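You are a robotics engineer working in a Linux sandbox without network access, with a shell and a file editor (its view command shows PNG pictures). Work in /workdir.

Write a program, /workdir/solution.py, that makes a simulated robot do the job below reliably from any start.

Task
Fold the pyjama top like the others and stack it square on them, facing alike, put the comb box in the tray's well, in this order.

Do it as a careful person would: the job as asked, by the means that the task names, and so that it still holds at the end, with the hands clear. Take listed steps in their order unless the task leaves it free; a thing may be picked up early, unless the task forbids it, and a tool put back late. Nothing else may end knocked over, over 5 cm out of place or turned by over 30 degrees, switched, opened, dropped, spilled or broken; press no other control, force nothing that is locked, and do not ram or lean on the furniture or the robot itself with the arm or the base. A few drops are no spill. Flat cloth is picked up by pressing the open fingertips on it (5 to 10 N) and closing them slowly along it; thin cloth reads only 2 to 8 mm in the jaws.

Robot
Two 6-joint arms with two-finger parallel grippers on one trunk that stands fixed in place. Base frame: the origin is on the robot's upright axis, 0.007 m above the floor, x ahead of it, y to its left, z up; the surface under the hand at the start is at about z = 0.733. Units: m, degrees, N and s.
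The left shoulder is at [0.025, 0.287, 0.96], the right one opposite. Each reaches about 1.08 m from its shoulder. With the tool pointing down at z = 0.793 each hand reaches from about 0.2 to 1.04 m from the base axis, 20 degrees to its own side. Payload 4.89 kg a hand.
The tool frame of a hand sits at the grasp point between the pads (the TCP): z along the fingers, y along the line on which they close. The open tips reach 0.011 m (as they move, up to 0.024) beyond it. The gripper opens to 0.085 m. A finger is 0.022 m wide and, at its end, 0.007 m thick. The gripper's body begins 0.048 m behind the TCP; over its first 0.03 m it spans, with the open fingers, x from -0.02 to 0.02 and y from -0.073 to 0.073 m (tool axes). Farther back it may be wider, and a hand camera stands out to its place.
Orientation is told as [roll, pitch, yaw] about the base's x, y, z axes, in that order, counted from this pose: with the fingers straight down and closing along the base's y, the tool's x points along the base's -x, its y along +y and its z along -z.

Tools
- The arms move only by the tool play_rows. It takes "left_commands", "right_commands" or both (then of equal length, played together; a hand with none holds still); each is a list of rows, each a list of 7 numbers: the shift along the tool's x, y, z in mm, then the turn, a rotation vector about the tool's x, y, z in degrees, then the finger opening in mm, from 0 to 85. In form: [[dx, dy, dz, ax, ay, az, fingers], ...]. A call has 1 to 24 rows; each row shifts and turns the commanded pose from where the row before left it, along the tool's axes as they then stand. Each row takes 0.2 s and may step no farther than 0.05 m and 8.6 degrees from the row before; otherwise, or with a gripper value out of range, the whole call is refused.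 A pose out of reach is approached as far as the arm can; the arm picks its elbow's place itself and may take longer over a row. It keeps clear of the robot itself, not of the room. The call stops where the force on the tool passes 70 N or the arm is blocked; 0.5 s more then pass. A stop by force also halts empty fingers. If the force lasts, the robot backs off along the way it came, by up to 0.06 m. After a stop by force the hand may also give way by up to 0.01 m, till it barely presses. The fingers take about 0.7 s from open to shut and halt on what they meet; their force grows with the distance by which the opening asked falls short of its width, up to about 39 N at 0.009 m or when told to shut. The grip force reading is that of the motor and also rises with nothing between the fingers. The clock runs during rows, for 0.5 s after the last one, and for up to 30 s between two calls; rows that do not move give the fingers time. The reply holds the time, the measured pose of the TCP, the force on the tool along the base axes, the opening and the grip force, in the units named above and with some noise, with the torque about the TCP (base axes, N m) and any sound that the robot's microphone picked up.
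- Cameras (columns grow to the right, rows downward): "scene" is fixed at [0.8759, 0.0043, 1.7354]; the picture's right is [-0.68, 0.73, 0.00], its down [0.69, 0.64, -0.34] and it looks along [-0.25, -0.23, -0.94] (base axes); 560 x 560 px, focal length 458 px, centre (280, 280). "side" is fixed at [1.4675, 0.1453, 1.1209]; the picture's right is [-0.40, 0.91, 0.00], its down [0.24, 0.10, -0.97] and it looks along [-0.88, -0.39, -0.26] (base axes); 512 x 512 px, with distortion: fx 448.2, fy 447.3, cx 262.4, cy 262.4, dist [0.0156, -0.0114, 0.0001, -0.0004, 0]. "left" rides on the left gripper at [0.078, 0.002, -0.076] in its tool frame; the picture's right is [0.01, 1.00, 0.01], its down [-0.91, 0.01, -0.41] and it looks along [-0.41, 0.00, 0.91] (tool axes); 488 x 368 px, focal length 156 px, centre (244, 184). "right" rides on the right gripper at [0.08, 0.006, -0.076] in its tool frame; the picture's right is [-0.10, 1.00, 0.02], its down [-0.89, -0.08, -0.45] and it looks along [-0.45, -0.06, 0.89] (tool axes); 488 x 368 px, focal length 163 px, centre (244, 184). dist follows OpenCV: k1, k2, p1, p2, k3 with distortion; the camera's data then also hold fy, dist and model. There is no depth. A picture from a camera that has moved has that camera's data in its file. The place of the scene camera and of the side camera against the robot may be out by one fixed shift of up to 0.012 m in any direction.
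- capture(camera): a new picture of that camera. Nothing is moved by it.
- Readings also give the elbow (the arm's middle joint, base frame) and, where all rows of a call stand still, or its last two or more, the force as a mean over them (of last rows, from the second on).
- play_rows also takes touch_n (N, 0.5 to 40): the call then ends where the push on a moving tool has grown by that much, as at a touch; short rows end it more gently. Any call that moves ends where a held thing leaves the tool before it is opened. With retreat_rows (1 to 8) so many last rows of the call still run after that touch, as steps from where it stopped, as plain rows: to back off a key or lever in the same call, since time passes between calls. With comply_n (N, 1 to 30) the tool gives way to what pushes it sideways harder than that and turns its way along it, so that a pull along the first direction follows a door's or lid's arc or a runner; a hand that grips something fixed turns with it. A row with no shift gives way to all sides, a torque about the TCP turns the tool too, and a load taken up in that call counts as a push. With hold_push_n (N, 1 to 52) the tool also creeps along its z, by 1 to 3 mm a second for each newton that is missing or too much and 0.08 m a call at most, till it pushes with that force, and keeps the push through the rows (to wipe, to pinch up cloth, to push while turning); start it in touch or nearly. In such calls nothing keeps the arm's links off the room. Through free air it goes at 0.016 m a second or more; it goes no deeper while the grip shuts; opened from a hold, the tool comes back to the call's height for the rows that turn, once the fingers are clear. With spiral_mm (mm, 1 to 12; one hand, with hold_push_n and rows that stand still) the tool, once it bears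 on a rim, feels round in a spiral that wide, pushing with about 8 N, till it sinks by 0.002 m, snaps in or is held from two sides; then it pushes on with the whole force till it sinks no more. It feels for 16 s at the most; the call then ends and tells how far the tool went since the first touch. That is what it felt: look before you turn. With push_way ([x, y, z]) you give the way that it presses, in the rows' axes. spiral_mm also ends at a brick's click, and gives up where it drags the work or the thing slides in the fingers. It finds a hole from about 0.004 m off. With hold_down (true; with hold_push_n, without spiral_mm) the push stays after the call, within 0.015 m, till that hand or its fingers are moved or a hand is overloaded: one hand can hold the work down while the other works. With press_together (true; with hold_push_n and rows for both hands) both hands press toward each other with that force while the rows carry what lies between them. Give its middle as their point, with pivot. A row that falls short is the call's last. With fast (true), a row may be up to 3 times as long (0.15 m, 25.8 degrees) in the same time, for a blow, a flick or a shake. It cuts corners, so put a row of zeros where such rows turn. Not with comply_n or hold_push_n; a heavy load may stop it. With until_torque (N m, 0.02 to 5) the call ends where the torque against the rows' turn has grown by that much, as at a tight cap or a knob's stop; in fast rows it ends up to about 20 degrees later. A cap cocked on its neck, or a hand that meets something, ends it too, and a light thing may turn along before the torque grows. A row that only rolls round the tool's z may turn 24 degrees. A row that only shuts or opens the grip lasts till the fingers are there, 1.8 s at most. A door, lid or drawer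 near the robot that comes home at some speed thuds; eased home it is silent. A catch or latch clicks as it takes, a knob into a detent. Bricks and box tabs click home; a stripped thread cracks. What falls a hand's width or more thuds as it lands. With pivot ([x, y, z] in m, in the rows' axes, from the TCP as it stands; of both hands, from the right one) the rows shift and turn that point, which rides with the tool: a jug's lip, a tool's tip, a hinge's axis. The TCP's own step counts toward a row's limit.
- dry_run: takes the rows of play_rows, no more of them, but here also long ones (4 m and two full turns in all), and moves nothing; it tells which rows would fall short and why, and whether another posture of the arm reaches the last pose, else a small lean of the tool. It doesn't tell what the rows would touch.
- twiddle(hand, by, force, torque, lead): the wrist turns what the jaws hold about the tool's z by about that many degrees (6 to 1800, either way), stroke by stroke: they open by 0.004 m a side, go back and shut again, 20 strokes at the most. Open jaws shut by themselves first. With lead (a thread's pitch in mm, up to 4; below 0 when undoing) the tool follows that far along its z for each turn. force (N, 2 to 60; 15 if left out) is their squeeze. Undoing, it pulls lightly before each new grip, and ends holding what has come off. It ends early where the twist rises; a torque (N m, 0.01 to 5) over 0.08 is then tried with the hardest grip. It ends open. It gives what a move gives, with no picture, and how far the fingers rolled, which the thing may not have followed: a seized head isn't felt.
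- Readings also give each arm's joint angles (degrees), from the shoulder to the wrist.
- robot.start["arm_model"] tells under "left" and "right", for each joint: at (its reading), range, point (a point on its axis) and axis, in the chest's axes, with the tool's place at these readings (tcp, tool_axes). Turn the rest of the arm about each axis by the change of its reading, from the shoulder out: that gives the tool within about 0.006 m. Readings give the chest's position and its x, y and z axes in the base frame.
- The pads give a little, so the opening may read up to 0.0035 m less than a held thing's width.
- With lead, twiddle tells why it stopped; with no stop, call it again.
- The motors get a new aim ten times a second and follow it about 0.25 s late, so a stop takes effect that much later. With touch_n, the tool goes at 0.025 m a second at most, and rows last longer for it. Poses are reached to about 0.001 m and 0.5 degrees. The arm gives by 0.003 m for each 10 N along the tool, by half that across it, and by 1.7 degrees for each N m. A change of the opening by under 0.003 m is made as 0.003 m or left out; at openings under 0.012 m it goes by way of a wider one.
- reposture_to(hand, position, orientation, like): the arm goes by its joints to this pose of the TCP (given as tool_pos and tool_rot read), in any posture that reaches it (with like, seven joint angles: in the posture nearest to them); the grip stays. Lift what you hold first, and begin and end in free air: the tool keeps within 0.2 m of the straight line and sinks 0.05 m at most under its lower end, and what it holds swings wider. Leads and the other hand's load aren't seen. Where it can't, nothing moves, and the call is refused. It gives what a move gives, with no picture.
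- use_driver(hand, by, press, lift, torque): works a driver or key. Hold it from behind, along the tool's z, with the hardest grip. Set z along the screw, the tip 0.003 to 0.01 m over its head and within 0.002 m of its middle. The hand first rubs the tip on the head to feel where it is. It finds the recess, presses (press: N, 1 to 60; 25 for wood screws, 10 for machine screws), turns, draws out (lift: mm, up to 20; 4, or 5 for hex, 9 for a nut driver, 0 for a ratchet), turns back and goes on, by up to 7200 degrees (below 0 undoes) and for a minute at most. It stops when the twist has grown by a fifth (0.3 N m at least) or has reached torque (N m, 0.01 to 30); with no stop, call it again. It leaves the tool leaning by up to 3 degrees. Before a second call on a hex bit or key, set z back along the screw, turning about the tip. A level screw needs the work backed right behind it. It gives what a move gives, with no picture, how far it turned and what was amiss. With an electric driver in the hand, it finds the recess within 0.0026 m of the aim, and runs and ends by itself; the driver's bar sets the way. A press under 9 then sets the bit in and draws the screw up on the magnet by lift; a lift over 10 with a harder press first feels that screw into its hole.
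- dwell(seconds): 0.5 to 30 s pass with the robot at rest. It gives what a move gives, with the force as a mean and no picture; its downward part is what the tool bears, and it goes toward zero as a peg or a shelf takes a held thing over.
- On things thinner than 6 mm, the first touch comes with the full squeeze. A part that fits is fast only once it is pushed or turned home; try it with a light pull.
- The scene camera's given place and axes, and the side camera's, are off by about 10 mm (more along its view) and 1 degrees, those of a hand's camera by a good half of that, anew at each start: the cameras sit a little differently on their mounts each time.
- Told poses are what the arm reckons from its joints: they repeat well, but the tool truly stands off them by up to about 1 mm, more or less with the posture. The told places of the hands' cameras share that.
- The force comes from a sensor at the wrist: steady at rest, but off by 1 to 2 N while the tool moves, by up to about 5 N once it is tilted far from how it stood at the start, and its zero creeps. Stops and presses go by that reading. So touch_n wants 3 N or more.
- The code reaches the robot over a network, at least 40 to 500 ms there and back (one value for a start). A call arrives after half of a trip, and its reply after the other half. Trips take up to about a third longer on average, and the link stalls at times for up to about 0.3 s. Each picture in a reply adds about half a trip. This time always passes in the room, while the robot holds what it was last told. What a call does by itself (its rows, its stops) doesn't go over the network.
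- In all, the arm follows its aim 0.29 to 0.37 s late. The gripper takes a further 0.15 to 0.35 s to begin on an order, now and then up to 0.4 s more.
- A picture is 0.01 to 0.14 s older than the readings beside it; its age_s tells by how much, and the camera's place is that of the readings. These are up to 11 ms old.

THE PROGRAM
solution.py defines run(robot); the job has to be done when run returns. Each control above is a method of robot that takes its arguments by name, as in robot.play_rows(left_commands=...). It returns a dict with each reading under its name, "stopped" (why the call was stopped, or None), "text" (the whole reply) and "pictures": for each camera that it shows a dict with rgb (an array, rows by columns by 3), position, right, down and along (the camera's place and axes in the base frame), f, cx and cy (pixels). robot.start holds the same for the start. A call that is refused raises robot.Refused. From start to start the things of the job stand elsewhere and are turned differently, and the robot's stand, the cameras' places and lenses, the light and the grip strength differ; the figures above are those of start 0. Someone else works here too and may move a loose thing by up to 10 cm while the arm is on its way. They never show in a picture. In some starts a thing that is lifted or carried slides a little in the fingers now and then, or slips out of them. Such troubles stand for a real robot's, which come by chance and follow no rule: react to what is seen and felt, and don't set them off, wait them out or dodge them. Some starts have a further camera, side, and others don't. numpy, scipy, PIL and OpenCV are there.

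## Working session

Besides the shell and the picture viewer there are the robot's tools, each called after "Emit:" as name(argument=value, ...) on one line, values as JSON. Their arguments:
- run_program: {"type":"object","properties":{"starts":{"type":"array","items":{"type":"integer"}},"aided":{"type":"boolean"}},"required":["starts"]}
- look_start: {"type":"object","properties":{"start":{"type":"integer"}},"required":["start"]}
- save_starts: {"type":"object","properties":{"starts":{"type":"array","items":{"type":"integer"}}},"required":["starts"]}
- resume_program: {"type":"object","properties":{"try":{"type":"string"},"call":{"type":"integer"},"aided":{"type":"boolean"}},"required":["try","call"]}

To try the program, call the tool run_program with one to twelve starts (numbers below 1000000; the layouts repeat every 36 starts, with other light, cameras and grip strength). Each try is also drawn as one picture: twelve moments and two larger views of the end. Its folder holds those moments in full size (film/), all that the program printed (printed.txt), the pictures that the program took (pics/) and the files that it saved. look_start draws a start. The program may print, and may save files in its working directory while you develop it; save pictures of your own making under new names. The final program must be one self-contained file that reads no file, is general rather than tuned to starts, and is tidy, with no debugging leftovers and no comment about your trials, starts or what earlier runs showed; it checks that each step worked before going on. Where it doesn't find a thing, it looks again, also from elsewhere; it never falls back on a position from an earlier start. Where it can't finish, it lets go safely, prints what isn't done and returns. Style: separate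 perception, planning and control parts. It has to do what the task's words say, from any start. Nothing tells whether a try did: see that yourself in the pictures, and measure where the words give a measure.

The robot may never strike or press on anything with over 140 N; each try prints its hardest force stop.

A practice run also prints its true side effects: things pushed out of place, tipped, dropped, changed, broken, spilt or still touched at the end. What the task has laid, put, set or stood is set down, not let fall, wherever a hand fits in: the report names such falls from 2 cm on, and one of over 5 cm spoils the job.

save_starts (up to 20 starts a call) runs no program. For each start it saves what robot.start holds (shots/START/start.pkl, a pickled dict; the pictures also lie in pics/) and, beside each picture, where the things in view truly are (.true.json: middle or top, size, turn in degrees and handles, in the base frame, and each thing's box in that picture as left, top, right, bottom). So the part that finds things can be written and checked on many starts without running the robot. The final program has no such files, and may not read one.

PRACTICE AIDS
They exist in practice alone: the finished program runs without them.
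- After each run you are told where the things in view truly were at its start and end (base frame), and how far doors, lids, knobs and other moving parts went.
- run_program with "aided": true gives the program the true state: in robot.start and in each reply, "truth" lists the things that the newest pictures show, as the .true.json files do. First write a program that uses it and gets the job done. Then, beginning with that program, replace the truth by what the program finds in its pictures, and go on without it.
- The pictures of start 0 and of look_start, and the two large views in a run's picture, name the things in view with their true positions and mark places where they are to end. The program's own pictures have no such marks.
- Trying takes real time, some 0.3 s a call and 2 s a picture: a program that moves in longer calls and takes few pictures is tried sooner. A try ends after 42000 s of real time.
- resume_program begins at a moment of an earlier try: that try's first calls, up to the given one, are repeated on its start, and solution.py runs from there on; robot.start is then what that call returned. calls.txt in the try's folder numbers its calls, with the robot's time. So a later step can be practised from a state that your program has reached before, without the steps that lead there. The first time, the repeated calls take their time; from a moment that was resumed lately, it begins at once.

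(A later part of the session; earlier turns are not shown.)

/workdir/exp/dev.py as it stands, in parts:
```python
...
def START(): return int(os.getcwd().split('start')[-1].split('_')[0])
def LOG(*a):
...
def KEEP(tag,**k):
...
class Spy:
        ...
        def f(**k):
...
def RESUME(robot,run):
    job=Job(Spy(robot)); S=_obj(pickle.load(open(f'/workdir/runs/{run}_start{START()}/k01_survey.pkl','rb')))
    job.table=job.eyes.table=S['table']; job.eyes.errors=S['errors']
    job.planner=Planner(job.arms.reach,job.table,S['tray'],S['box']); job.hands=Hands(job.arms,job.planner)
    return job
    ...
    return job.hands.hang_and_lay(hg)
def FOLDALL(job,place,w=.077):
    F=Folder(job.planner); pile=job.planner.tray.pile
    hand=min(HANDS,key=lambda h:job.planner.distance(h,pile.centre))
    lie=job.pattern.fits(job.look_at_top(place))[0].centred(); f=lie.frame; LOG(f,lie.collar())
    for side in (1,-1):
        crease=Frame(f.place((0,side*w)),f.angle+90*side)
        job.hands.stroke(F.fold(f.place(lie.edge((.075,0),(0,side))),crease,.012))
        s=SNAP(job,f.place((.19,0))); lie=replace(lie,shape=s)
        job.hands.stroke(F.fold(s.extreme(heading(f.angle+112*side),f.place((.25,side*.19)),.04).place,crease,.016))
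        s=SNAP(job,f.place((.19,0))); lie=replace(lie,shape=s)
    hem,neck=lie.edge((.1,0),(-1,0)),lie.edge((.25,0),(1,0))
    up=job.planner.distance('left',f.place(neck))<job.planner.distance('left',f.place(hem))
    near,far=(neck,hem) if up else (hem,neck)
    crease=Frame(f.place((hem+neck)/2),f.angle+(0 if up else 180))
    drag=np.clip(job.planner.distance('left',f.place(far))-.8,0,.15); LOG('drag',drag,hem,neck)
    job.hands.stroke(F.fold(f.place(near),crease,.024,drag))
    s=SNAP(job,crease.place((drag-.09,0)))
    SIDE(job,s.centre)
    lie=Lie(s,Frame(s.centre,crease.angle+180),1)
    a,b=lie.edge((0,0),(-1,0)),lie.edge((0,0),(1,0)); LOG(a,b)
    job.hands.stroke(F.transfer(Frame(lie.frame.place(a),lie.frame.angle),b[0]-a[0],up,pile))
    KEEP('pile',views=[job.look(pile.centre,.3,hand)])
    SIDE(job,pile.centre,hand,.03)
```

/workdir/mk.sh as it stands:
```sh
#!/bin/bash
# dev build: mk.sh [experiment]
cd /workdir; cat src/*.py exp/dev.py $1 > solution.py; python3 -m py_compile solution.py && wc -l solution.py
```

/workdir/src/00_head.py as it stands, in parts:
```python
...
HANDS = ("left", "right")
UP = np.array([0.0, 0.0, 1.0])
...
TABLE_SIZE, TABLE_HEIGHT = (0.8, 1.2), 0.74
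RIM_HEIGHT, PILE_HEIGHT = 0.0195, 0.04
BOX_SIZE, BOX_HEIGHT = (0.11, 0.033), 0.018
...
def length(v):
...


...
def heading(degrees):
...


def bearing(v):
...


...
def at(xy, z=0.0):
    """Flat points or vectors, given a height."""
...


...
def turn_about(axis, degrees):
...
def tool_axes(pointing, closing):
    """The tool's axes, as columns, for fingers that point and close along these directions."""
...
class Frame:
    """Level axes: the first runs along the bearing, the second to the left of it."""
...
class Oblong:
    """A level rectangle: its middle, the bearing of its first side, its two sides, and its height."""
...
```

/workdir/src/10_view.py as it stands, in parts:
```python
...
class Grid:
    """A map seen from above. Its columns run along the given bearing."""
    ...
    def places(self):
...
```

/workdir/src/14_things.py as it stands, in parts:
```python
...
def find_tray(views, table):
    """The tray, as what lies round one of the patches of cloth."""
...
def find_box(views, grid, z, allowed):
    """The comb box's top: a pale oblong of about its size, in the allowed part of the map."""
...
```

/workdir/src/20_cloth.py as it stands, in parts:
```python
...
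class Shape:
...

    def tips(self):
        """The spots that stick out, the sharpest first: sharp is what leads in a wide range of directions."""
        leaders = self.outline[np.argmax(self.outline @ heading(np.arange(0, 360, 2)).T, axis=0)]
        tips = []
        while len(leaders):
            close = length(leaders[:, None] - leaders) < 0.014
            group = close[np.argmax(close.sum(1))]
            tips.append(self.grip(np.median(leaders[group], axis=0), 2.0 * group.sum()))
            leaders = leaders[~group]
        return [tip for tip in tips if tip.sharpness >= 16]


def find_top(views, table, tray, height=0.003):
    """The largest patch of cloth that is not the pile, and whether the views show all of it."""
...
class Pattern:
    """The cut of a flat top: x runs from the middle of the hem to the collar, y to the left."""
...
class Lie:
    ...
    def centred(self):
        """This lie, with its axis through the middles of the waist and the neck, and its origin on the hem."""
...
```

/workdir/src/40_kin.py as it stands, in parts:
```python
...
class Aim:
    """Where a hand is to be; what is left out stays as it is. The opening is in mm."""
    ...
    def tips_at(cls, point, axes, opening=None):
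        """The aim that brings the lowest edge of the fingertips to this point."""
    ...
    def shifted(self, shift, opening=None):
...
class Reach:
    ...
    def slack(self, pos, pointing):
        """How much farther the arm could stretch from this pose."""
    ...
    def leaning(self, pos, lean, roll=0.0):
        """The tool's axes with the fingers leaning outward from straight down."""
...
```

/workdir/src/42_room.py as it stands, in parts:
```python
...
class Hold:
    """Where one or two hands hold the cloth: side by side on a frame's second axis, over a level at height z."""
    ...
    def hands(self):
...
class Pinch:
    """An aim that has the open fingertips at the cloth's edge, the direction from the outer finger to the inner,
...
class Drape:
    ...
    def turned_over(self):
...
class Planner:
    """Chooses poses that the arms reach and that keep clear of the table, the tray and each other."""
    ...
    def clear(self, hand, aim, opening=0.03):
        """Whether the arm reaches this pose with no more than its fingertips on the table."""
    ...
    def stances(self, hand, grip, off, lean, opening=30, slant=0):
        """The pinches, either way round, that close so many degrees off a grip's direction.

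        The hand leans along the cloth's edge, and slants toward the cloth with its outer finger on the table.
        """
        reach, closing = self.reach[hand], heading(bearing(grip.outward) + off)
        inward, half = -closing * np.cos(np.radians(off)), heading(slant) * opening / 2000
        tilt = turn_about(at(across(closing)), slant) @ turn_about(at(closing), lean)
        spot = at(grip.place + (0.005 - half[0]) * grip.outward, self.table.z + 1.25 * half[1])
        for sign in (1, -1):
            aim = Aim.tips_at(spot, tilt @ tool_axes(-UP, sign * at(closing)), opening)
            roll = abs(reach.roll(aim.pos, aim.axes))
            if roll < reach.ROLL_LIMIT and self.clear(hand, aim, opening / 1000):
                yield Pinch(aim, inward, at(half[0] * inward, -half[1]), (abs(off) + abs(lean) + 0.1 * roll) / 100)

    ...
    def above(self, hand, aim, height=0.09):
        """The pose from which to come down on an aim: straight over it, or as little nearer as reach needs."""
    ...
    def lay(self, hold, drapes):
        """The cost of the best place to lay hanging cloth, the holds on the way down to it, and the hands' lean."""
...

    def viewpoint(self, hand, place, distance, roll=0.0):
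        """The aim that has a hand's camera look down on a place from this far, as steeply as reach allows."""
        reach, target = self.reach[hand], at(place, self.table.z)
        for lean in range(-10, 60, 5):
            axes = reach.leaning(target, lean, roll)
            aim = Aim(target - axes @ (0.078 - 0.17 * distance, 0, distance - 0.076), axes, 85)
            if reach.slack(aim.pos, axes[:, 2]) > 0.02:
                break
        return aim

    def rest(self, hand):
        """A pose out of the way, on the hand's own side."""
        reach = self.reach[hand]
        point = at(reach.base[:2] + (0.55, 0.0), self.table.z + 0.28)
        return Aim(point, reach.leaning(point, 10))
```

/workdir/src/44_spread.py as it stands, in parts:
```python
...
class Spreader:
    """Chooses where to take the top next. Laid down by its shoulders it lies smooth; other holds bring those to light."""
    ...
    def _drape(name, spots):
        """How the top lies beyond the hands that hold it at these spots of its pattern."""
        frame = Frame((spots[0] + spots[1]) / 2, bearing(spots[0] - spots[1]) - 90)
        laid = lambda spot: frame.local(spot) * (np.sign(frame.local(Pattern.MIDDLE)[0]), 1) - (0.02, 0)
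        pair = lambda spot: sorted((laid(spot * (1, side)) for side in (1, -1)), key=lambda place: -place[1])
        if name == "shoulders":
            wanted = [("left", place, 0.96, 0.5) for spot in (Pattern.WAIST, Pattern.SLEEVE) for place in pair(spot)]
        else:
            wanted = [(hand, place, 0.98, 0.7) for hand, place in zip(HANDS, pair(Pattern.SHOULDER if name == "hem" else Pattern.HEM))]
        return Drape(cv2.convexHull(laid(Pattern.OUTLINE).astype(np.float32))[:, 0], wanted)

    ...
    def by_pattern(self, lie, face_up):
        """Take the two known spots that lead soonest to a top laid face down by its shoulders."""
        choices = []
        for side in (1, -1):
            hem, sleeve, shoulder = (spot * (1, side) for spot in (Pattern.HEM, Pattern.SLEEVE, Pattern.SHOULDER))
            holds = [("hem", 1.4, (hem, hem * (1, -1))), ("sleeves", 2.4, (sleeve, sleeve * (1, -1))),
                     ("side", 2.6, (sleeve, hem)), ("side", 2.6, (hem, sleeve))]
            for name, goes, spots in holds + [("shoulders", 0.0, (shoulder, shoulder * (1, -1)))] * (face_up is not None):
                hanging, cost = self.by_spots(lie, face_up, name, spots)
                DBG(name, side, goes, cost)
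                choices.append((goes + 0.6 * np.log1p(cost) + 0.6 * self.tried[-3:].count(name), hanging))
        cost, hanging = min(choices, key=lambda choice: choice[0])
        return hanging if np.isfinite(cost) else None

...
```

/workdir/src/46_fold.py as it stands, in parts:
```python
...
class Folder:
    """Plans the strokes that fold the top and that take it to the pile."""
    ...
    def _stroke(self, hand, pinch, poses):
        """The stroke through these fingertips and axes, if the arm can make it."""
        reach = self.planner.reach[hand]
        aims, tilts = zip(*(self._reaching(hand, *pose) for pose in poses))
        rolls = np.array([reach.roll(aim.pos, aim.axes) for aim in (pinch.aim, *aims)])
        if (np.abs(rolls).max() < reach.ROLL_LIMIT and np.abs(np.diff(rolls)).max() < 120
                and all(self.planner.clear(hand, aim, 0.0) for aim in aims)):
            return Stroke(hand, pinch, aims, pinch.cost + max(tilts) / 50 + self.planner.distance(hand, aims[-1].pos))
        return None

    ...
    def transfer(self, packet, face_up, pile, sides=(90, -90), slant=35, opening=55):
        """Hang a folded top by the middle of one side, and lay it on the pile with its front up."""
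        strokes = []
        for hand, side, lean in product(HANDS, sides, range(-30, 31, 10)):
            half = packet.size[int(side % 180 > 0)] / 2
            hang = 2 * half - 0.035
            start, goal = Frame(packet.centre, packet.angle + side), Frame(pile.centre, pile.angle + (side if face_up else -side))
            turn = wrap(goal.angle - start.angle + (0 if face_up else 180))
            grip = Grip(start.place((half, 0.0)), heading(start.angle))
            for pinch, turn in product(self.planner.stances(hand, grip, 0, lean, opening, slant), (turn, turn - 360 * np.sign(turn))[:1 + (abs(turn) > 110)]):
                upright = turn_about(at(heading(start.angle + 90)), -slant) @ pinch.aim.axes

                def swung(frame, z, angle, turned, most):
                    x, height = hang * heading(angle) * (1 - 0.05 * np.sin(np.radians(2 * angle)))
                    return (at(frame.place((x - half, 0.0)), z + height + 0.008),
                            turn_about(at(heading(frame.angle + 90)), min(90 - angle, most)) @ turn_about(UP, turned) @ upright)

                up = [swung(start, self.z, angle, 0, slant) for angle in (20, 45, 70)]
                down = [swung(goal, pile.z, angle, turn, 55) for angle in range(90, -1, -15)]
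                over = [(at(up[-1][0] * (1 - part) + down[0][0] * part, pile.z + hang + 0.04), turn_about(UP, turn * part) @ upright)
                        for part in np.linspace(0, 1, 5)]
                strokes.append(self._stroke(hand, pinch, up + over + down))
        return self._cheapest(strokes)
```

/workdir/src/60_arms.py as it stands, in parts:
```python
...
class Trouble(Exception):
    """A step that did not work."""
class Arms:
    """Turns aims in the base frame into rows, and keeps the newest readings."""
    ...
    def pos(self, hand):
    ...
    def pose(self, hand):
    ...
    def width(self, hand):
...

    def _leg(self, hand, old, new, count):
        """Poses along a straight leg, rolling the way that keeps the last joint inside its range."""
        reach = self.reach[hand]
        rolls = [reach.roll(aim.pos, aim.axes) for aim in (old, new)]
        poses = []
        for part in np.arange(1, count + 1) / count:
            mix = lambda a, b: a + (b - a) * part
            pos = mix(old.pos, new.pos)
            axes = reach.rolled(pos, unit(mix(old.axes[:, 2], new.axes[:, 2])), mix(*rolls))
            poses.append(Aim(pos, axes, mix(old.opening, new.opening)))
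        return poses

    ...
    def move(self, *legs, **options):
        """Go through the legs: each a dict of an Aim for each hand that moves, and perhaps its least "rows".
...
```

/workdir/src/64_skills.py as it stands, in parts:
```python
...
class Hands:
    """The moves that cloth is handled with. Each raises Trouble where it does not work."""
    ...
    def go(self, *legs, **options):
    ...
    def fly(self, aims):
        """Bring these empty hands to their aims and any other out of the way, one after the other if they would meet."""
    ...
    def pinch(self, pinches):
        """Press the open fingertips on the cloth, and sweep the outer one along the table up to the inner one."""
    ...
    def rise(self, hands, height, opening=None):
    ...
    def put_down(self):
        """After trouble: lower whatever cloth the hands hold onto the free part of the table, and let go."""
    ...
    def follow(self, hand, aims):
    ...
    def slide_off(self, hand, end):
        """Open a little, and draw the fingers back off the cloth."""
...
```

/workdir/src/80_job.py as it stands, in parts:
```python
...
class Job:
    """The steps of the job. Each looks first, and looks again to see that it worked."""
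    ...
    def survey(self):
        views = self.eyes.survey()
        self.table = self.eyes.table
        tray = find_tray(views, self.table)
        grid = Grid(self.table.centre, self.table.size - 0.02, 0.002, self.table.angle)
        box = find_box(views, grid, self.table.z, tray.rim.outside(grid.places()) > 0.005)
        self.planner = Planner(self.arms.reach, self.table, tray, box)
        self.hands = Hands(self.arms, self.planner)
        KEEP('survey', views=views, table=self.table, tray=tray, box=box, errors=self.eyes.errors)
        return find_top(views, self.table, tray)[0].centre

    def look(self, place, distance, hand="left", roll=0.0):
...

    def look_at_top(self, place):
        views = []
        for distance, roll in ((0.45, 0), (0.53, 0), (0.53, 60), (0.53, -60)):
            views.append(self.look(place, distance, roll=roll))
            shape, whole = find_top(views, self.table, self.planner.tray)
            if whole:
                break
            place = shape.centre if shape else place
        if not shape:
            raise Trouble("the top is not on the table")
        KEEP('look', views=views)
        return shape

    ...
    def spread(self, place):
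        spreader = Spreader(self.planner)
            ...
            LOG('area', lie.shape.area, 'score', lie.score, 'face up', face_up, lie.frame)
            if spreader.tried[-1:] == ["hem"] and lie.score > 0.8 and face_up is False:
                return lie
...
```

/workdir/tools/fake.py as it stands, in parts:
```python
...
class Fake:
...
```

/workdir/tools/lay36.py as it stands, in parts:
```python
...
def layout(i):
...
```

```bash
cd /workdir && python - <<'E'
p='/workdir/src/44_spread.py'; s=open(p).read()
s=s.replace('''holds = [("hem", 1.4, (hem''','''holds = [("hem", 0.3 if face_up and side < 0 else 1.4, (hem''')
s=s.replace('''[("shoulders", 0.0, (shoulder''','''[("shoulders", 0.6 if face_up and side < 0 else 0.0, (shoulder''')
open(p,'w').write(s)

p='/workdir/src/64_skills.py'; s=open(p).read()
s+='''
    def holds_box(self, hand, box):
        return self.arms.width(hand) > max(self.arms.opening[hand] / 1000 + 0.0004, box.size[1] - 0.008)

    def grasp(self, hand, aim, box):
        """Come down round the box, and close step by step until the fingers just have it."""
        self.go({hand: aim.shifted(0.02 * UP, aim.opening)})
        self.go({hand: aim}, touch_n=8)
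        for opening in 1000 * box.size[1] + np.arange(2, -11, -3):
            self.go({hand: Aim(opening=opening), "rows": 3}, {hand: Aim(), "rows": 2})
            if self.holds_box(hand, box) and self.arms.squeeze(hand) > 8:
                return
        raise Trouble("the fingers missed the comb box")

    def set_down(self, hand, aim):
        """Lower what the hand holds until it stands, then let go."""
        self.go({hand: aim.shifted(0.025 * UP)})
        self.arms.move({hand: aim.shifted(-0.006 * UP)}, touch_n=4)
        if self.arms.pos(hand)[2] > aim.pos[2] + 0.007:
            raise Trouble("the comb box met something above the well's floor")
        opening = 1000 * self.arms.width(hand) + 9
        self.go({**self.rise([hand], 0.001, opening), "rows": 2}, {hand: Aim(), "rows": 3}, self.rise([hand], 0.1))
'''
open(p,'w').write(s)

p='/workdir/src/60_arms.py'; s=open(p).read()
s=s.replace('''    def _leg(self''','''    def squeeze(self, hand):
        return self.reading[hand + "_grip_force"]

    def _leg(self''')
open(p,'w').write(s)

p='/workdir/src/42_room.py'; s=open(p).read()
s=s.replace('''    def viewpoint(self''','''    def box_aims(self, hand, box):
        """The aims at which a hand takes the box by its long sides, and at which it then has it standing in the well."""
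        reach, well, choices = self.reach[hand], self.tray.well, []
        for lean, slant, end, way in product(range(-30, 31, 10), range(-20, 21, 10), (0, 180), (-90, 90)):
            aims = []
            for centre, angle, z, tilt in ((box.centre, box.angle + end, self.table.z, slant),
                                           (well.centre, well.angle + way, self.table.z + FLOOR_HEIGHT, 0)):
                along, closing = at(heading(np.array([angle, angle + 90])))
                axes = turn_about(along, tilt) @ turn_about(closing, lean) @ tool_axes(-UP, closing)
                aims.append(Aim.tips_at(at(centre, z + 0.003 + 0.03 * np.sin(np.radians(abs(slant)))), axes))
            rolls = [abs(reach.roll(aim.pos, aim.axes)) for aim in aims]
            if max(rolls) < reach.ROLL_LIMIT and all(reach.slack(aim.pos + 0.03 * UP, aim.axes[:, 2]) > 0.012 for aim in aims):
                choices.append((abs(lean) + 4 * abs(slant) + 0.1 * rolls[0] + 0.3 * rolls[1], aims))
        return min(choices, key=lambda choice: choice[0], default=(0, None))[1]

    def viewpoint(self''')
open(p,'w').write(s)
p='/workdir/src/00_head.py'; s=open(p).read()
s=s.replace("RIM_HEIGHT, PILE_HEIGHT = 0.0195, 0.04","FLOOR_HEIGHT, RIM_HEIGHT, PILE_HEIGHT = 0.005, 0.0195, 0.04")
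open(p,'w').write(s)

p='/workdir/src/20_cloth.py'; s=open(p).read()
s=s.replace('''    def tips(self):''','''    def oblong(self, angle, z=0.0):
        """The oblong, of about this bearing, whose sides run along the outline."""
        for _ in range(2):
            local = Frame(self.centre, angle).local(self.outline)
            sides = [local[(self.normals @ heading(angle + 90 * i) > 0.6) & (np.abs(local[:, 1 - i % 2]) < 0.06)] for i in range(4)]
            if min(map(len, sides)) < 10:
                return None
            angle += np.degrees(np.mean([np.polyfit(*side.T, 1)[0] for side in sides[1::2]]))
        high, low = np.reshape([np.median(side[:, i % 2]) for i, side in enumerate(sides)], (2, 2))
        return Oblong(Frame(self.centre, angle).place((high + low) / 2), angle, high - low, z)

    def tips(self):''')
open(p,'w').write(s)

p='/workdir/src/80_job.py'; s=open(p).read()
s=s.replace('''    def look_at_top(self, place):
        views = []
        for distance, roll in ((0.45, 0),''','''    def look_at_top(self, place, distance=0.45, height=0.003):
        views = []
        for distance, roll in ((distance, 0),''').replace("find_top(views, self.table, self.planner.tray)","find_top(views, self.table, self.planner.tray, height)")
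s=s.replace('''if spreader.tried[-1:] == ["hem"] and lie.score > 0.8 and face_up is False:''','''if spreader.tried[-1:] in (["hem"], ["shoulders"]) and lie.score > 0.85 and face_up is False:''')
s=s.replace('''        self.hands = Hands(self.arms, self.planner)
''','''        self.hands, self.folder = Hands(self.arms, self.planner), Folder(self.planner)
''')
s+='''        raise Trouble("the top would not lie flat")

    def look_at_tray(self):
        """Find the tray and its pile anew."""
        for distance in (0.34, 0.5, 0.34):
            old = self.planner.tray
            view = self.look(old.rim.centre, distance, "right")
            if tray := find_tray([view], self.table):
                self.planner.tray = tray
                KEEP('tray', views=[view], tray=tray)
                if length(tray.rim.centre - old.rim.centre) < 0.04:
                    return tray
        raise Trouble("the tray is not to be seen")

    def fold(self, *plan):
        stroke = self.folder.fold(*plan)
        if not stroke:
            raise Trouble("a fold is out of reach")
        LOG('fold', stroke.hand, stroke.pinch.cost, stroke.cost)
        self.hands.stroke(stroke)

    def fold_sides(self, lie, width):
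        for side, (x, height) in product((1, -1), ((0.085, 0.012), (0.262, 0.016))):
            edge = lie.edge((x, 0.0), (0, side))
            self.fold(Frame(lie.frame.place(edge), lie.frame.angle - 90 * side), 2 * abs(edge[1]) - width - 0.004, height)
            lie = replace(lie, shape=self.look_at_top(lie.frame.place(Pattern.MIDDLE), 0.33, 0.005))
        return lie

    def fold_in_half(self, lie):
        ends = lie.frame.place([lie.edge((0.1, 0.0), (-1, 0)), lie.edge((0.25, 0.0), (1, 0))])
        distances = self.planner.distance("left", ends)
        face_up = bool(distances[1] < distances[0])
        near, far = ends[::-1] if face_up else ends
        edge, drag = Frame(near, bearing(far - near)), np.clip(distances.max() - 0.8, 0, 0.15)
        LOG('half', face_up, drag, ends)
        self.fold(edge, length(far - near) + (0.012 if face_up else 0.0), 0.024, drag)
        shape = self.look_at_top(edge.place((0.28 - drag, 0.0)), 0.33, 0.014)
        return shape.oblong(lie.frame.angle), face_up

    def look_for_box(self, place):
        grid = Grid(self.table.centre, self.table.size - 0.02, 0.001, self.table.angle)
        for distance in (0.25, 0.45, 0.25, 0.25):
            view = self.look(place, distance, "right")
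            box = find_box([view], grid, self.table.z, length(grid.places() - place) < 1.2 * distance)
            KEEP('box', views=[view], box=box)
            if box and distance < 0.3 and length(box.centre - place) < 0.05:
                return box
            place = box.centre if box else place
        raise Trouble("the comb box is not to be seen")

    def put_box(self, hand="right"):
        self.look_at_tray()
        box = self.look_for_box(self.planner.box.centre)
        take, put = self.planner.box_aims(hand, box)
        take = replace(take, opening=1000 * box.size[1] + 22)
        self.hands.fly({hand: self.planner.above(hand, take)})
        KEEP('box', views=[self.eyes.view(hand)], box=box)
        self.hands.grasp(hand, take, box)
        self.hands.go(self.hands.rise([hand], 0.13), {hand: self.planner.above(hand, put, 0.13)})
        KEEP('held', views=[self.eyes.view(hand)], box=box)
        self.hands.set_down(hand, put)
        KEEP('done', views=[self.look(self.planner.tray.well.centre, 0.25, hand)], tray=self.planner.tray)
'''
open(p,'w').write(s)

p='/workdir/exp/dev.py'; s=open(p).read()
s=s[:s.index('def FOLDALL')].replace("job.hands=Hands(job.arms,job.planner)","job.hands=Hands(job.arms,job.planner); job.folder=Folder(job.planner)")
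s+='''def WATCH(job,hand,target,d=.3):
    r=job.arms.reach[hand]; ax=r.leaning(target,70,0); a=Aim(target-ax@(0.078-.3*d,0,d-.076),ax,85)
    job.arms.move({hand:a},fast=True); KEEP('watch',views=[job.eyes.view(hand)],target=target); job.arms.move({hand:job.planner.rest(hand)},fast=True)
def MOVE(job,packet,up,**k):
    pile=job.look_at_tray().pile
    s=job.folder.transfer(packet,up,pile,**k); LOG('transfer',k,packet,up,pile,s and (s.hand,s.pinch.cost,s.cost))
    H=job.hands; H.pinch({s.hand:s.pinch}); KEEP('watch',views=[job.eyes.view(s.hand)],target=job.arms.pose(s.hand).tips); H.follow(s.hand,s.aims[:8])
    WATCH(job,HANDS[s.hand=='left'],job.arms.pose(s.hand).tips-.07*UP)
    H.follow(s.hand,s.aims[8:]); H.slide_off(s.hand,s.aims[-1])
    KEEP('pile',views=[job.look(pile.centre,.33,'right')],pile=pile)
    WATCH(job,'right',at(pile.centre,pile.z+.1),.26)
'''
open(p,'w').write(s)
E
cat > exp/e13.py <<'E'

def run(robot):
    job=Job(Spy(robot))
    V=[dict(sides=(90,-90),slant=35),dict(sides=(180,),slant=35),dict(sides=(90,-90),slant=0,opening=45)][START()%3]
    try:
        p=job.survey()
        pile=job.look_at_tray().pile; LOG(pile)
        lie=job.spread(p).centred()
        lie=job.fold_sides(lie,np.clip(pile.size[1]-.01,.14,.16))
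        packet,up=job.fold_in_half(lie)
        MOVE(job,packet,up,**V)
    except Exception as e:
        import traceback; LOG(traceback.format_exc()); print(repr(e)); job.hands.put_down()
    job.put_box()
E
./mk.sh exp/e13.py
cat > tools/f2.py <<'E'
from lay36 import *
lib.DBG=lib.LOG=lambda *a,**k:None
for i in range(0,36,1):
    tab,tray,box=layout(i); R=Fake(); arms=Arms(R); P=Planner(arms.reach,tab,tray,box); H=Hands(arms,P); F=Folder(P); t=time.time(); out=[]
    hold=Hold(Frame(np.zeros(2),0),.23,tab.z,0,{'left':-90,'right':90}); d=Spreader._drape('shoulders',(Pattern.SHOULDER,Pattern.SHOULDER*(1,-1)))
    for dr,upp in((d,True),(d.turned_over(),False)):
        c,way,_=P.lay(hold,[dr])
        if not way: out.append('NOLAY'); continue
        fr=way[-1].frame; f=Frame(fr.place((.32 if upp else -.32,0)),fr.angle+180*upp); o='%.1f '%c
        def do(x):
            if x is None: return '- '
            H.stroke(x); return x.hand[0]+'%.1f '%x.pinch.cost
        for side,(x,y) in product((1,-1),((.085,.141),(.262,.19))): o+=do(F.fold(Frame(f.place((x,y*side)),f.angle-90*side),2*y-.154,.012))
        ends=f.place([(0,0),(.375,0)]); near,far=ends[::-1] if upp else ends; e=Frame(near,bearing(far-near)); drag=np.clip(P.distance('left',far)-.8,0,.15)
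        o+=do(F.fold(e,.38,.024,drag)); pk=Oblong(e.place((.285-drag,0)),f.angle,np.array([.185,.15]))
        for k in(dict(),dict(sides=(180,)),dict(slant=0,opening=45)): o+=do(F.transfer(pk,upp,tray.pile,**k))
        out.append(o)
    print(i,' | '.join(out),P.box_aims('right',box) is not None,round(time.time()-t,1),R.bad[:1] or '')
E
cd tools; python f2.py
```

```text
1654 solution.py
0 0.9 l0.1 l0.0 l0.1 l0.0 l0.1 r0.1 - r0.2  | 0.9 l0.0 l0.0 l0.0 l0.1 l0.1 r0.0 - -  True 6.2 
1 1.3 l0.2 l0.0 l0.1 l0.0 l0.1 r0.3 - r0.3  | 1.4 l0.0 l0.0 l0.0 l0.2 l0.1 r0.2 - -  True 6.4 
2 2.8 l0.2 l0.0 l0.3 l0.0 l0.1 r0.1 - -  | 4.5 l0.0 l0.3 l0.0 l0.1 l0.1 r0.1 - -  True 6.5 
3 2.6 l0.3 l0.0 l0.2 l0.0 l0.1 r0.1 - r0.1  | 2.4 l0.0 l0.2 l0.0 l0.2 l0.1 r0.4 - r0.3  True 5.7 [('reach', 'right', array([0.843, 0.124, 0.765]))]
4 1.0 l0.0 l0.0 l0.1 l0.0 l0.1 r0.2 - r0.4  | 1.0 l0.0 l0.0 l0.0 l0.0 l0.1 r0.1 - -  True 6.2 
5 1.9 l0.3 l0.0 l0.1 l0.0 l0.1 - - -  | 2.0 l0.0 l0.1 l0.0 l0.2 l0.1 - - -  True 5.2 
6 0.9 l0.0 l0.0 l0.1 l0.0 l0.1 r0.1 - r0.4  | 1.0 l0.0 l0.0 l0.0 l0.0 l0.1 r0.2 - -  True 5.8 
7 0.9 l0.1 l0.0 l0.1 l0.0 l0.1 r0.2 - r0.2  | 0.8 l0.0 l0.0 l0.0 l0.1 l0.1 r0.1 - -  True 5.4 
8 0.5 l0.0 l0.0 l0.0 l0.0 l0.1 r0.1 - r0.2  | 0.5 l0.0 l0.0 l0.0 l0.0 l0.1 r0.0 - -  True 4.9 
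9 0.6 l0.0 l0.0 l0.0 l0.0 l0.1 r0.1 - r0.1  | 0.6 l0.0 l0.0 l0.0 l0.0 l0.1 r0.4 - r0.3  True 6.5 
10 0.5 l0.0 l0.0 l0.0 l0.0 l0.1 r0.3 - r0.3  | 0.5 l0.0 l0.0 l0.0 l0.0 l0.1 r0.2 - -  True 5.5 
11 1.7 l0.3 l0.0 l0.1 l0.0 l0.1 r0.2 - r0.2  | 1.8 l0.0 l0.1 l0.0 l0.2 l0.1 r0.1 - -  True 5.8 
12 0.5 l0.0 l0.0 l0.0 l0.0 l0.1 r0.1 - r0.4  | 0.5 l0.0 l0.0 l0.0 l0.0 l0.1 r0.1 - -  True 4.9 [('meet', np.float64(0.018), array([0.61 , 0.42 , 1.015]), array([0.752, 0.295, 0.845]))]
13 0.5 l0.0 l0.0 l0.0 l0.0 l0.1 - - -  | 0.6 l0.0 l0.0 l0.0 l0.0 l0.1 - - -  True 6.4 
14 0.8 l0.0 l0.0 l0.1 l0.0 l0.1 r0.1 - r0.4  | 0.8 l0.0 l0.0 l0.0 l0.0 l0.1 r0.1 - -  True 6.0 [('reach', 'right', array([0.774, 0.241, 0.77 ]))]
15 1.7 l0.3 l0.0 l0.1 l0.0 l0.1 - - -  | 1.9 l0.0 l0.1 l0.0 l0.2 l0.1 - - -  True 5.1 
16 2.3 l0.4 l0.0 l0.2 l0.0 l0.1 - - -  | 2.5 l0.0 l0.1 l0.0 l0.3 l0.1 - - -  True 5.5 
17 0.8 l0.0 l0.0 l0.1 l0.0 l0.1 r0.3 - r0.4  | 0.9 l0.0 l0.0 l0.0 l0.1 l0.1 r0.2 - -  True 6.8 [('reach', 'right', array([0.782, 0.236, 0.756]))]
18 0.4 l0.0 l0.0 l0.0 l0.0 l0.1 r0.1 - r0.2  | 0.4 l0.0 l0.0 l0.0 l0.0 l0.1 r0.1 - l0.2  True 4.9 
19 1.1 l0.2 l0.0 l0.1 l0.0 l0.1 - - -  | 1.1 l0.0 l0.0 l0.0 l0.1 l0.1 - - -  True 5.2 
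20 0.5 l0.0 l0.0 l0.0 l0.0 l0.1 r0.2 - l0.5  | 0.6 l0.0 l0.0 l0.0 l0.0 l0.1 l0.3 - l0.3  True 5.7 
21 0.9 l0.0 l0.0 l0.1 l0.0 l0.1 r0.1 - r0.4  | 1.0 l0.0 l0.0 l0.0 l0.0 l0.1 r0.1 - -  True 5.4 
22 2.4 l0.3 l0.0 l0.2 l0.0 l0.1 r0.2 - r0.2  | 2.3 l0.0 l0.2 l0.0 l0.2 l0.1 r0.1 - r0.2  True 5.7 
23 0.5 l0.0 l0.0 l0.0 l0.0 l0.1 - - -  | 0.5 l0.0 l0.0 l0.0 l0.0 l0.1 - - -  True 5.9 
24 1.8 l0.3 l0.0 l0.1 l0.0 l0.1 - - -  | 1.9 l0.0 l0.1 l0.0 l0.2 l0.1 - - -  True 5.0 
25 1.6 l0.1 l0.0 l0.2 l0.0 l0.1 r0.1 - -  | 2.0 l0.0 l0.1 l0.0 l0.1 l0.1 r0.0 - -  True 5.8 
26 0.7 l0.0 l0.0 l0.0 l0.0 l0.1 r0.1 - -  | 0.7 l0.0 l0.0 l0.0 l0.0 l0.1 r0.1 - -  True 6.0 
27 2.9 l0.1 l0.0 l0.3 l0.0 l0.1 - - -  | 4.8 l0.0 l0.3 l0.0 l0.0 l0.1 - - -  True 5.4 
28 0.4 l0.0 l0.0 l0.0 l0.0 l0.1 l0.3 - l0.3  | 0.5 l0.0 l0.0 l0.0 l0.0 l0.1 l0.1 - l0.1  True 6.3 
29 0.4 l0.0 l0.0 l0.0 l0.0 l0.1 r0.0 - r0.3  | 0.4 l0.0 l0.0 l0.0 l0.0 l0.1 r0.3 - r0.3  True 5.7 [('reach', 'right', array([0.752, 0.256, 0.764]))]
30 0.8 l0.0 l0.0 l0.0 l0.0 l0.1 r0.2 - r0.2  | 0.7 l0.0 l0.0 l0.0 l0.0 l0.1 r0.2 - r0.2  True 5.8 [('reach', 'right', array([0.775, 0.208, 0.762]))]
31 0.5 l0.0 l0.0 l0.0 l0.0 l0.1 l0.0 - l0.0  | 0.6 l0.0 l0.0 l0.0 l0.0 l0.1 l0.0 - l0.0  True 4.6 
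32 0.5 l0.0 l0.0 l0.0 l0.0 l0.1 l0.3 - l0.3  | 0.8 l0.0 l0.0 l0.0 l0.0 l0.1 l0.1 - l0.1  True 5.3 
33 0.5 l0.0 l0.0 l0.0 l0.0 l0.1 r0.1 - r0.3  | 0.4 l0.0 l0.0 l0.0 l0.0 l0.1 r0.0 - -  True 5.5 
34 0.4 l0.0 l0.0 l0.0 l0.0 l0.1 r0.1 - r0.4  | 0.4 l0.0 l0.0 l0.0 l0.0 l0.1 r0.0 - -  True 5.9 [('meet', np.float64(0.019), array([0.61 , 0.42 , 1.026]), array([0.744, 0.249, 0.862]))]
35 0.6 l0.0 l0.0 l0.0 l0.0 l0.1 r0.1 - l0.0  | 0.7 l0.0 l0.0 l0.0 l0.0 l0.1 r0.1 - l0.0  True 4.7 
```

```bash
cd /workdir && python - <<'E'
p='/workdir/src/46_fold.py'; s=open(p).read()
s=s.replace("all(self.planner.clear(hand, aim, 0.0) for aim in aims)","all(self.planner.clear(hand, aim.shifted(0.006 * UP), 0.0) for aim in aims)")
open(p,'w').write(s)
p='/workdir/src/42_room.py'; s=open(p).read()
s=s.replace('''            if roll < reach.ROLL_LIMIT and self.clear(hand, aim, opening / 1000):
                yield Pinch(aim, inward, at(half[0] * inward, -half[1]), (abs(off) + abs(lean) + 0.1 * roll) / 100)''','''            if roll < reach.ROLL_LIMIT and reach.slack(aim.pos + shift, aim.axes[:, 2]) > 0.005 and self.clear(hand, aim, opening / 1000):
                yield Pinch(aim, inward, shift, (abs(off) + abs(lean) + 0.1 * roll) / 100)''')
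s=s.replace('''self.table.z + 1.25 * half[1])
''','''self.table.z + 1.25 * half[1])
        shift = at(half[0] * inward, -half[1])
''')
s=s.replace("point = at(reach.base[:2] + (0.55, 0.0), self.table.z + 0.28)","point = at(reach.base[:2] + (0.52, 0.08 * np.sign(reach.base[1])), self.table.z + 0.28)")
open(p,'w').write(s)
p='/workdir/src/44_spread.py'; s=open(p).read()
s=s.replace('''for spot in (Pattern.WAIST, Pattern.SLEEVE) for place in pair(spot)]
''','''for spot in (Pattern.WAIST, Pattern.SLEEVE) for place in pair(spot)]
            wanted.append(("right", laid(Pattern.MIDDLE), 1.02, 0.7))
''')
open(p,'w').write(s)
E
cd tools; python f2.py | sed 's/l0\.[0-9] l0\.[0-9] l0\.[0-9] l0\.[0-9] l0.1//g'
```

```text
0 1.2  r0.1 - r0.1  | 1.3  r0.3 r0.1 r0.3  True 6.0 
1 1.4  r0.1 - r0.1  | 1.5  r0.3 r0.1 r0.3  True 6.1 
2 4.0  r0.0 - -  | 5.8  r0.1 r0.2 -  True 5.9 
3 2.9  r0.1 - r0.2  | 2.8  r0.3 r0.2 r0.3  True 5.4 
4 1.2  r0.1 - r0.1  | 1.4  r0.3 r0.2 r0.3  True 5.5 
5 1.9  r0.2 - r0.3  | 2.1  r0.2 r0.3 r0.2  True 5.5 
6 1.4  r0.1 - r0.3  | 1.7  r0.2 r0.0 r0.2  True 5.6 
7 1.1  r0.1 - r0.1  | 1.2  r0.3 r0.3 r0.3  True 5.4 
8 0.7  r0.1 - r0.1  | 0.8  r0.3 r0.2 r0.3  True 5.1 
9 0.8  r0.1 - r0.0  | 0.9  r0.3 r0.0 r0.3  True 6.5 
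10 0.7  r0.2 - r0.2  | 0.8  r0.3 r0.2 r0.3  True 5.4 
11 1.8  r0.1 - r0.1  | 1.9  r0.3 r0.1 r0.3  True 6.2 
12 0.9  l0.1 - l0.1  | 1.2  r0.3 r0.2 r0.3  True 5.2 
13 1.0  - - -  | 1.4  - r0.0 -  True 5.9 
14 1.1  r0.1 - r0.2  | 1.3  r0.3 r0.0 r0.3  True 7.0 
15 1.7  r0.3 - r0.2  | 1.9  r0.2 r0.3 r0.2  True 6.3 
16 2.4  r0.3 - r0.3  | 2.5  r0.2 r0.3 r0.2  True 5.9 
17 1.1  r0.5 - r0.3  | 1.4  r0.3 r0.0 r0.3  True 6.9 
18 0.6  r0.1 - r0.1  | 0.7  r0.3 r0.2 r0.3  True 5.2 
19 1.2  r0.2 - r0.2  | 1.3  r0.3 r0.3 r0.3  True 5.5 
20 1.0  l0.3 - l0.3  | 1.4  l0.3 r0.1 l0.3  True 5.7 
21 1.3  r0.1 - l0.1  | 1.6  r0.1 r0.1 r0.3  True 5.6 
22 2.7  r0.3 - r0.2  | 2.6  r0.3 r0.0 r0.3  True 7.1 
23 0.8  r0.1 - -  | 1.0  r0.3 r0.0 r0.3  True 7.2 
24 1.8  r0.2 - r0.3  | 2.0  r0.2 r0.3 r0.2  True 5.8 
25 2.2  r0.1 - r0.4  | 2.7  r0.2 r0.1 r0.2  True 5.7 
26 1.3  r0.1 - l0.1  | 1.7  r0.1 r0.1 r0.3  True 5.4 
27 4.2  r0.1 - -  | 6.4  - - -  True 5.9 
28 1.2  l0.3 - l0.3  | 1.9  l0.3 l0.2 l0.3  True 5.4 
29 0.8  l0.3 - l0.3  | 0.8  l0.3 r0.2 l0.3  True 5.2 
30 1.1  r0.2 - l0.2  | 1.3  r0.3 r0.1 r0.3  True 5.5 
31 1.3  l0.3 - l0.3  | 2.1  l0.3 l0.2 l0.3  True 4.5 
32 1.2  l0.3 - l0.3  | 1.7  l0.3 r0.1 l0.3  True 5.3 
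33 0.7  r0.1 - r0.1  | 0.8  r0.3 r0.1 r0.3  True 5.1 
34 0.8  r0.1 - l0.0  | 0.9  r0.3 r0.0 r0.3  True 5.3 
35 1.2  l0.3 - l0.3  | 1.6  l0.3 r0.3 l0.3  True 4.7 
```

```bash
cd /workdir && sed -i 's/return shape.oblong(lie.frame.angle), face_up/return shape.oblong(edge.angle), face_up/' src/80_job.py && sed -i 's/e.place((.285-drag,0)),f.angle/e.place((.285-drag,0)),e.angle/' tools/f2.py && sed -i 's/range(-30, 31, 10)):\n            half/XX/; s/product(HANDS, sides, range(-30, 31, 10))/product(HANDS, sides, range(-40, 41, 8))/' src/46_fold.py && cd tools; python f2.py | sed 's/l0\.[0-9] l0\.[0-9] l0\.[0-9] l0\.[0-9] l0.1//g' | paste - -; cd ..; ./mk.sh exp/e13.py
```

```text
0 1.2  r0.4 r0.2 r0.4  | 1.3  r0.5 r0.1 r0.4  True 7.1 	1 1.4  r0.3 r0.2 r0.3  | 1.5  r0.3 r0.1 r0.3  True 7.8 
2 4.0  r0.0 r0.4 -  | 5.8  r0.1 r0.4 -  True 8.0 	3 2.9  r0.2 r0.5 r0.2  | 2.8  r0.4 r0.1 r0.4  True 7.3 
4 1.2  r0.3 r0.0 r0.3  | 1.4  r0.4 r0.1 r0.4  True 6.9 	5 1.9  r0.3 r0.3 r0.2  | 2.1  r0.2 r0.2 r0.3  True 7.2 
6 1.4  r0.0 r0.0 r0.3  | 1.7  r0.1 r0.0 r0.3  True 7.3 	7 1.1  r0.3 r0.2 r0.3  | 1.2  r0.4 r0.2 r0.4  True 6.9 
8 0.7  r0.5 r0.1 r0.4  | 0.8  r0.4 r0.1 r0.4  True 6.6 	9 0.8  r0.3 r0.1 r0.3  | 0.9  r0.4 r0.0 r0.4  True 7.7 
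10 0.7  r0.3 r0.2 r0.3  | 0.8  r0.4 r0.2 r0.4  True 6.9 	11 1.8  r0.3 r0.3 r0.3  | 1.9  r0.3 r0.1 r0.4  True 7.8 
12 0.9  r0.0 r0.1 l0.2  | 1.2  r0.3 r0.1 r0.3  True 6.2 	13 1.0  r0.1 r0.0 r0.2  | 1.4  - r0.0 -  True 7.4 
14 1.1  r0.1 r0.0 r0.2  | 1.3  r0.4 r0.0 r0.4  True 7.0 	15 1.7  r0.2 r0.3 r0.1  | 1.9  r0.2 r0.2 r0.2  True 7.9 
16 2.4  r0.2 r0.4 r0.2  | 2.5  r0.3 r0.3 r0.3  True 7.4 	17 1.1  r0.0 r0.0 r0.2  | 1.4  r0.4 r0.0 r0.4  True 8.4 
18 0.6  r0.5 r0.2 r0.4  | 0.7  r0.4 r0.1 r0.4  True 6.4 	19 1.2  r0.4 r0.4 r0.4  | 1.3  r0.4 r0.3 r0.4  True 7.3 
20 1.0  l0.4 r0.0 l0.4  | 1.4  l0.4 r0.1 l0.4  True 6.8 	21 1.3  r0.0 r0.1 r0.3  | 1.6  r0.2 r0.1 r0.3  True 6.5 
22 2.7  r0.4 r0.0 r0.4  | 2.6  r0.4 r0.0 r0.4  True 7.4 	23 0.8  r0.4 r0.0 r0.4  | 1.0  r0.5 r0.0 r0.4  True 7.3 
24 1.8  r0.3 r0.3 r0.3  | 2.0  r0.2 r0.3 r0.3  True 6.9 	25 2.2  r0.0 r0.2 r0.3  | 2.7  r0.4 r0.1 r0.4  True 6.1 
26 1.3  r0.1 r0.1 l0.1  | 1.7  r0.2 r0.1 r0.4  True 6.3 	27 4.2  r0.1 r0.4 -  | 6.4  - r0.5 -  True 6.2 
28 1.2  l0.4 r0.2 l0.4  | 1.9  l0.4 l0.1 l0.4  True 6.2 	29 0.8  l0.3 r0.4 l0.3  | 0.8  l0.3 r0.2 l0.3  True 5.8 
30 1.1  r0.1 r0.1 r0.2  | 1.3  r0.4 r0.1 r0.4  True 6.4 	31 1.3  l0.3 l0.2 l0.3  | 2.1  l0.3 l0.2 l0.3  True 5.6 
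32 1.2  l0.3 r0.4 l0.3  | 1.7  l0.3 r0.1 l0.3  True 6.4 	33 0.7  r0.4 r0.1 r0.4  | 0.8  r0.4 r0.1 r0.4  True 6.3 
34 0.8  r0.5 r0.0 r0.4  | 0.9  r0.3 r0.0 r0.3  True 6.5 	35 1.2  l0.4 r0.3 l0.4  | 1.6  l0.4 r0.2 l0.4  True 6.7 
1656 solution.py
```

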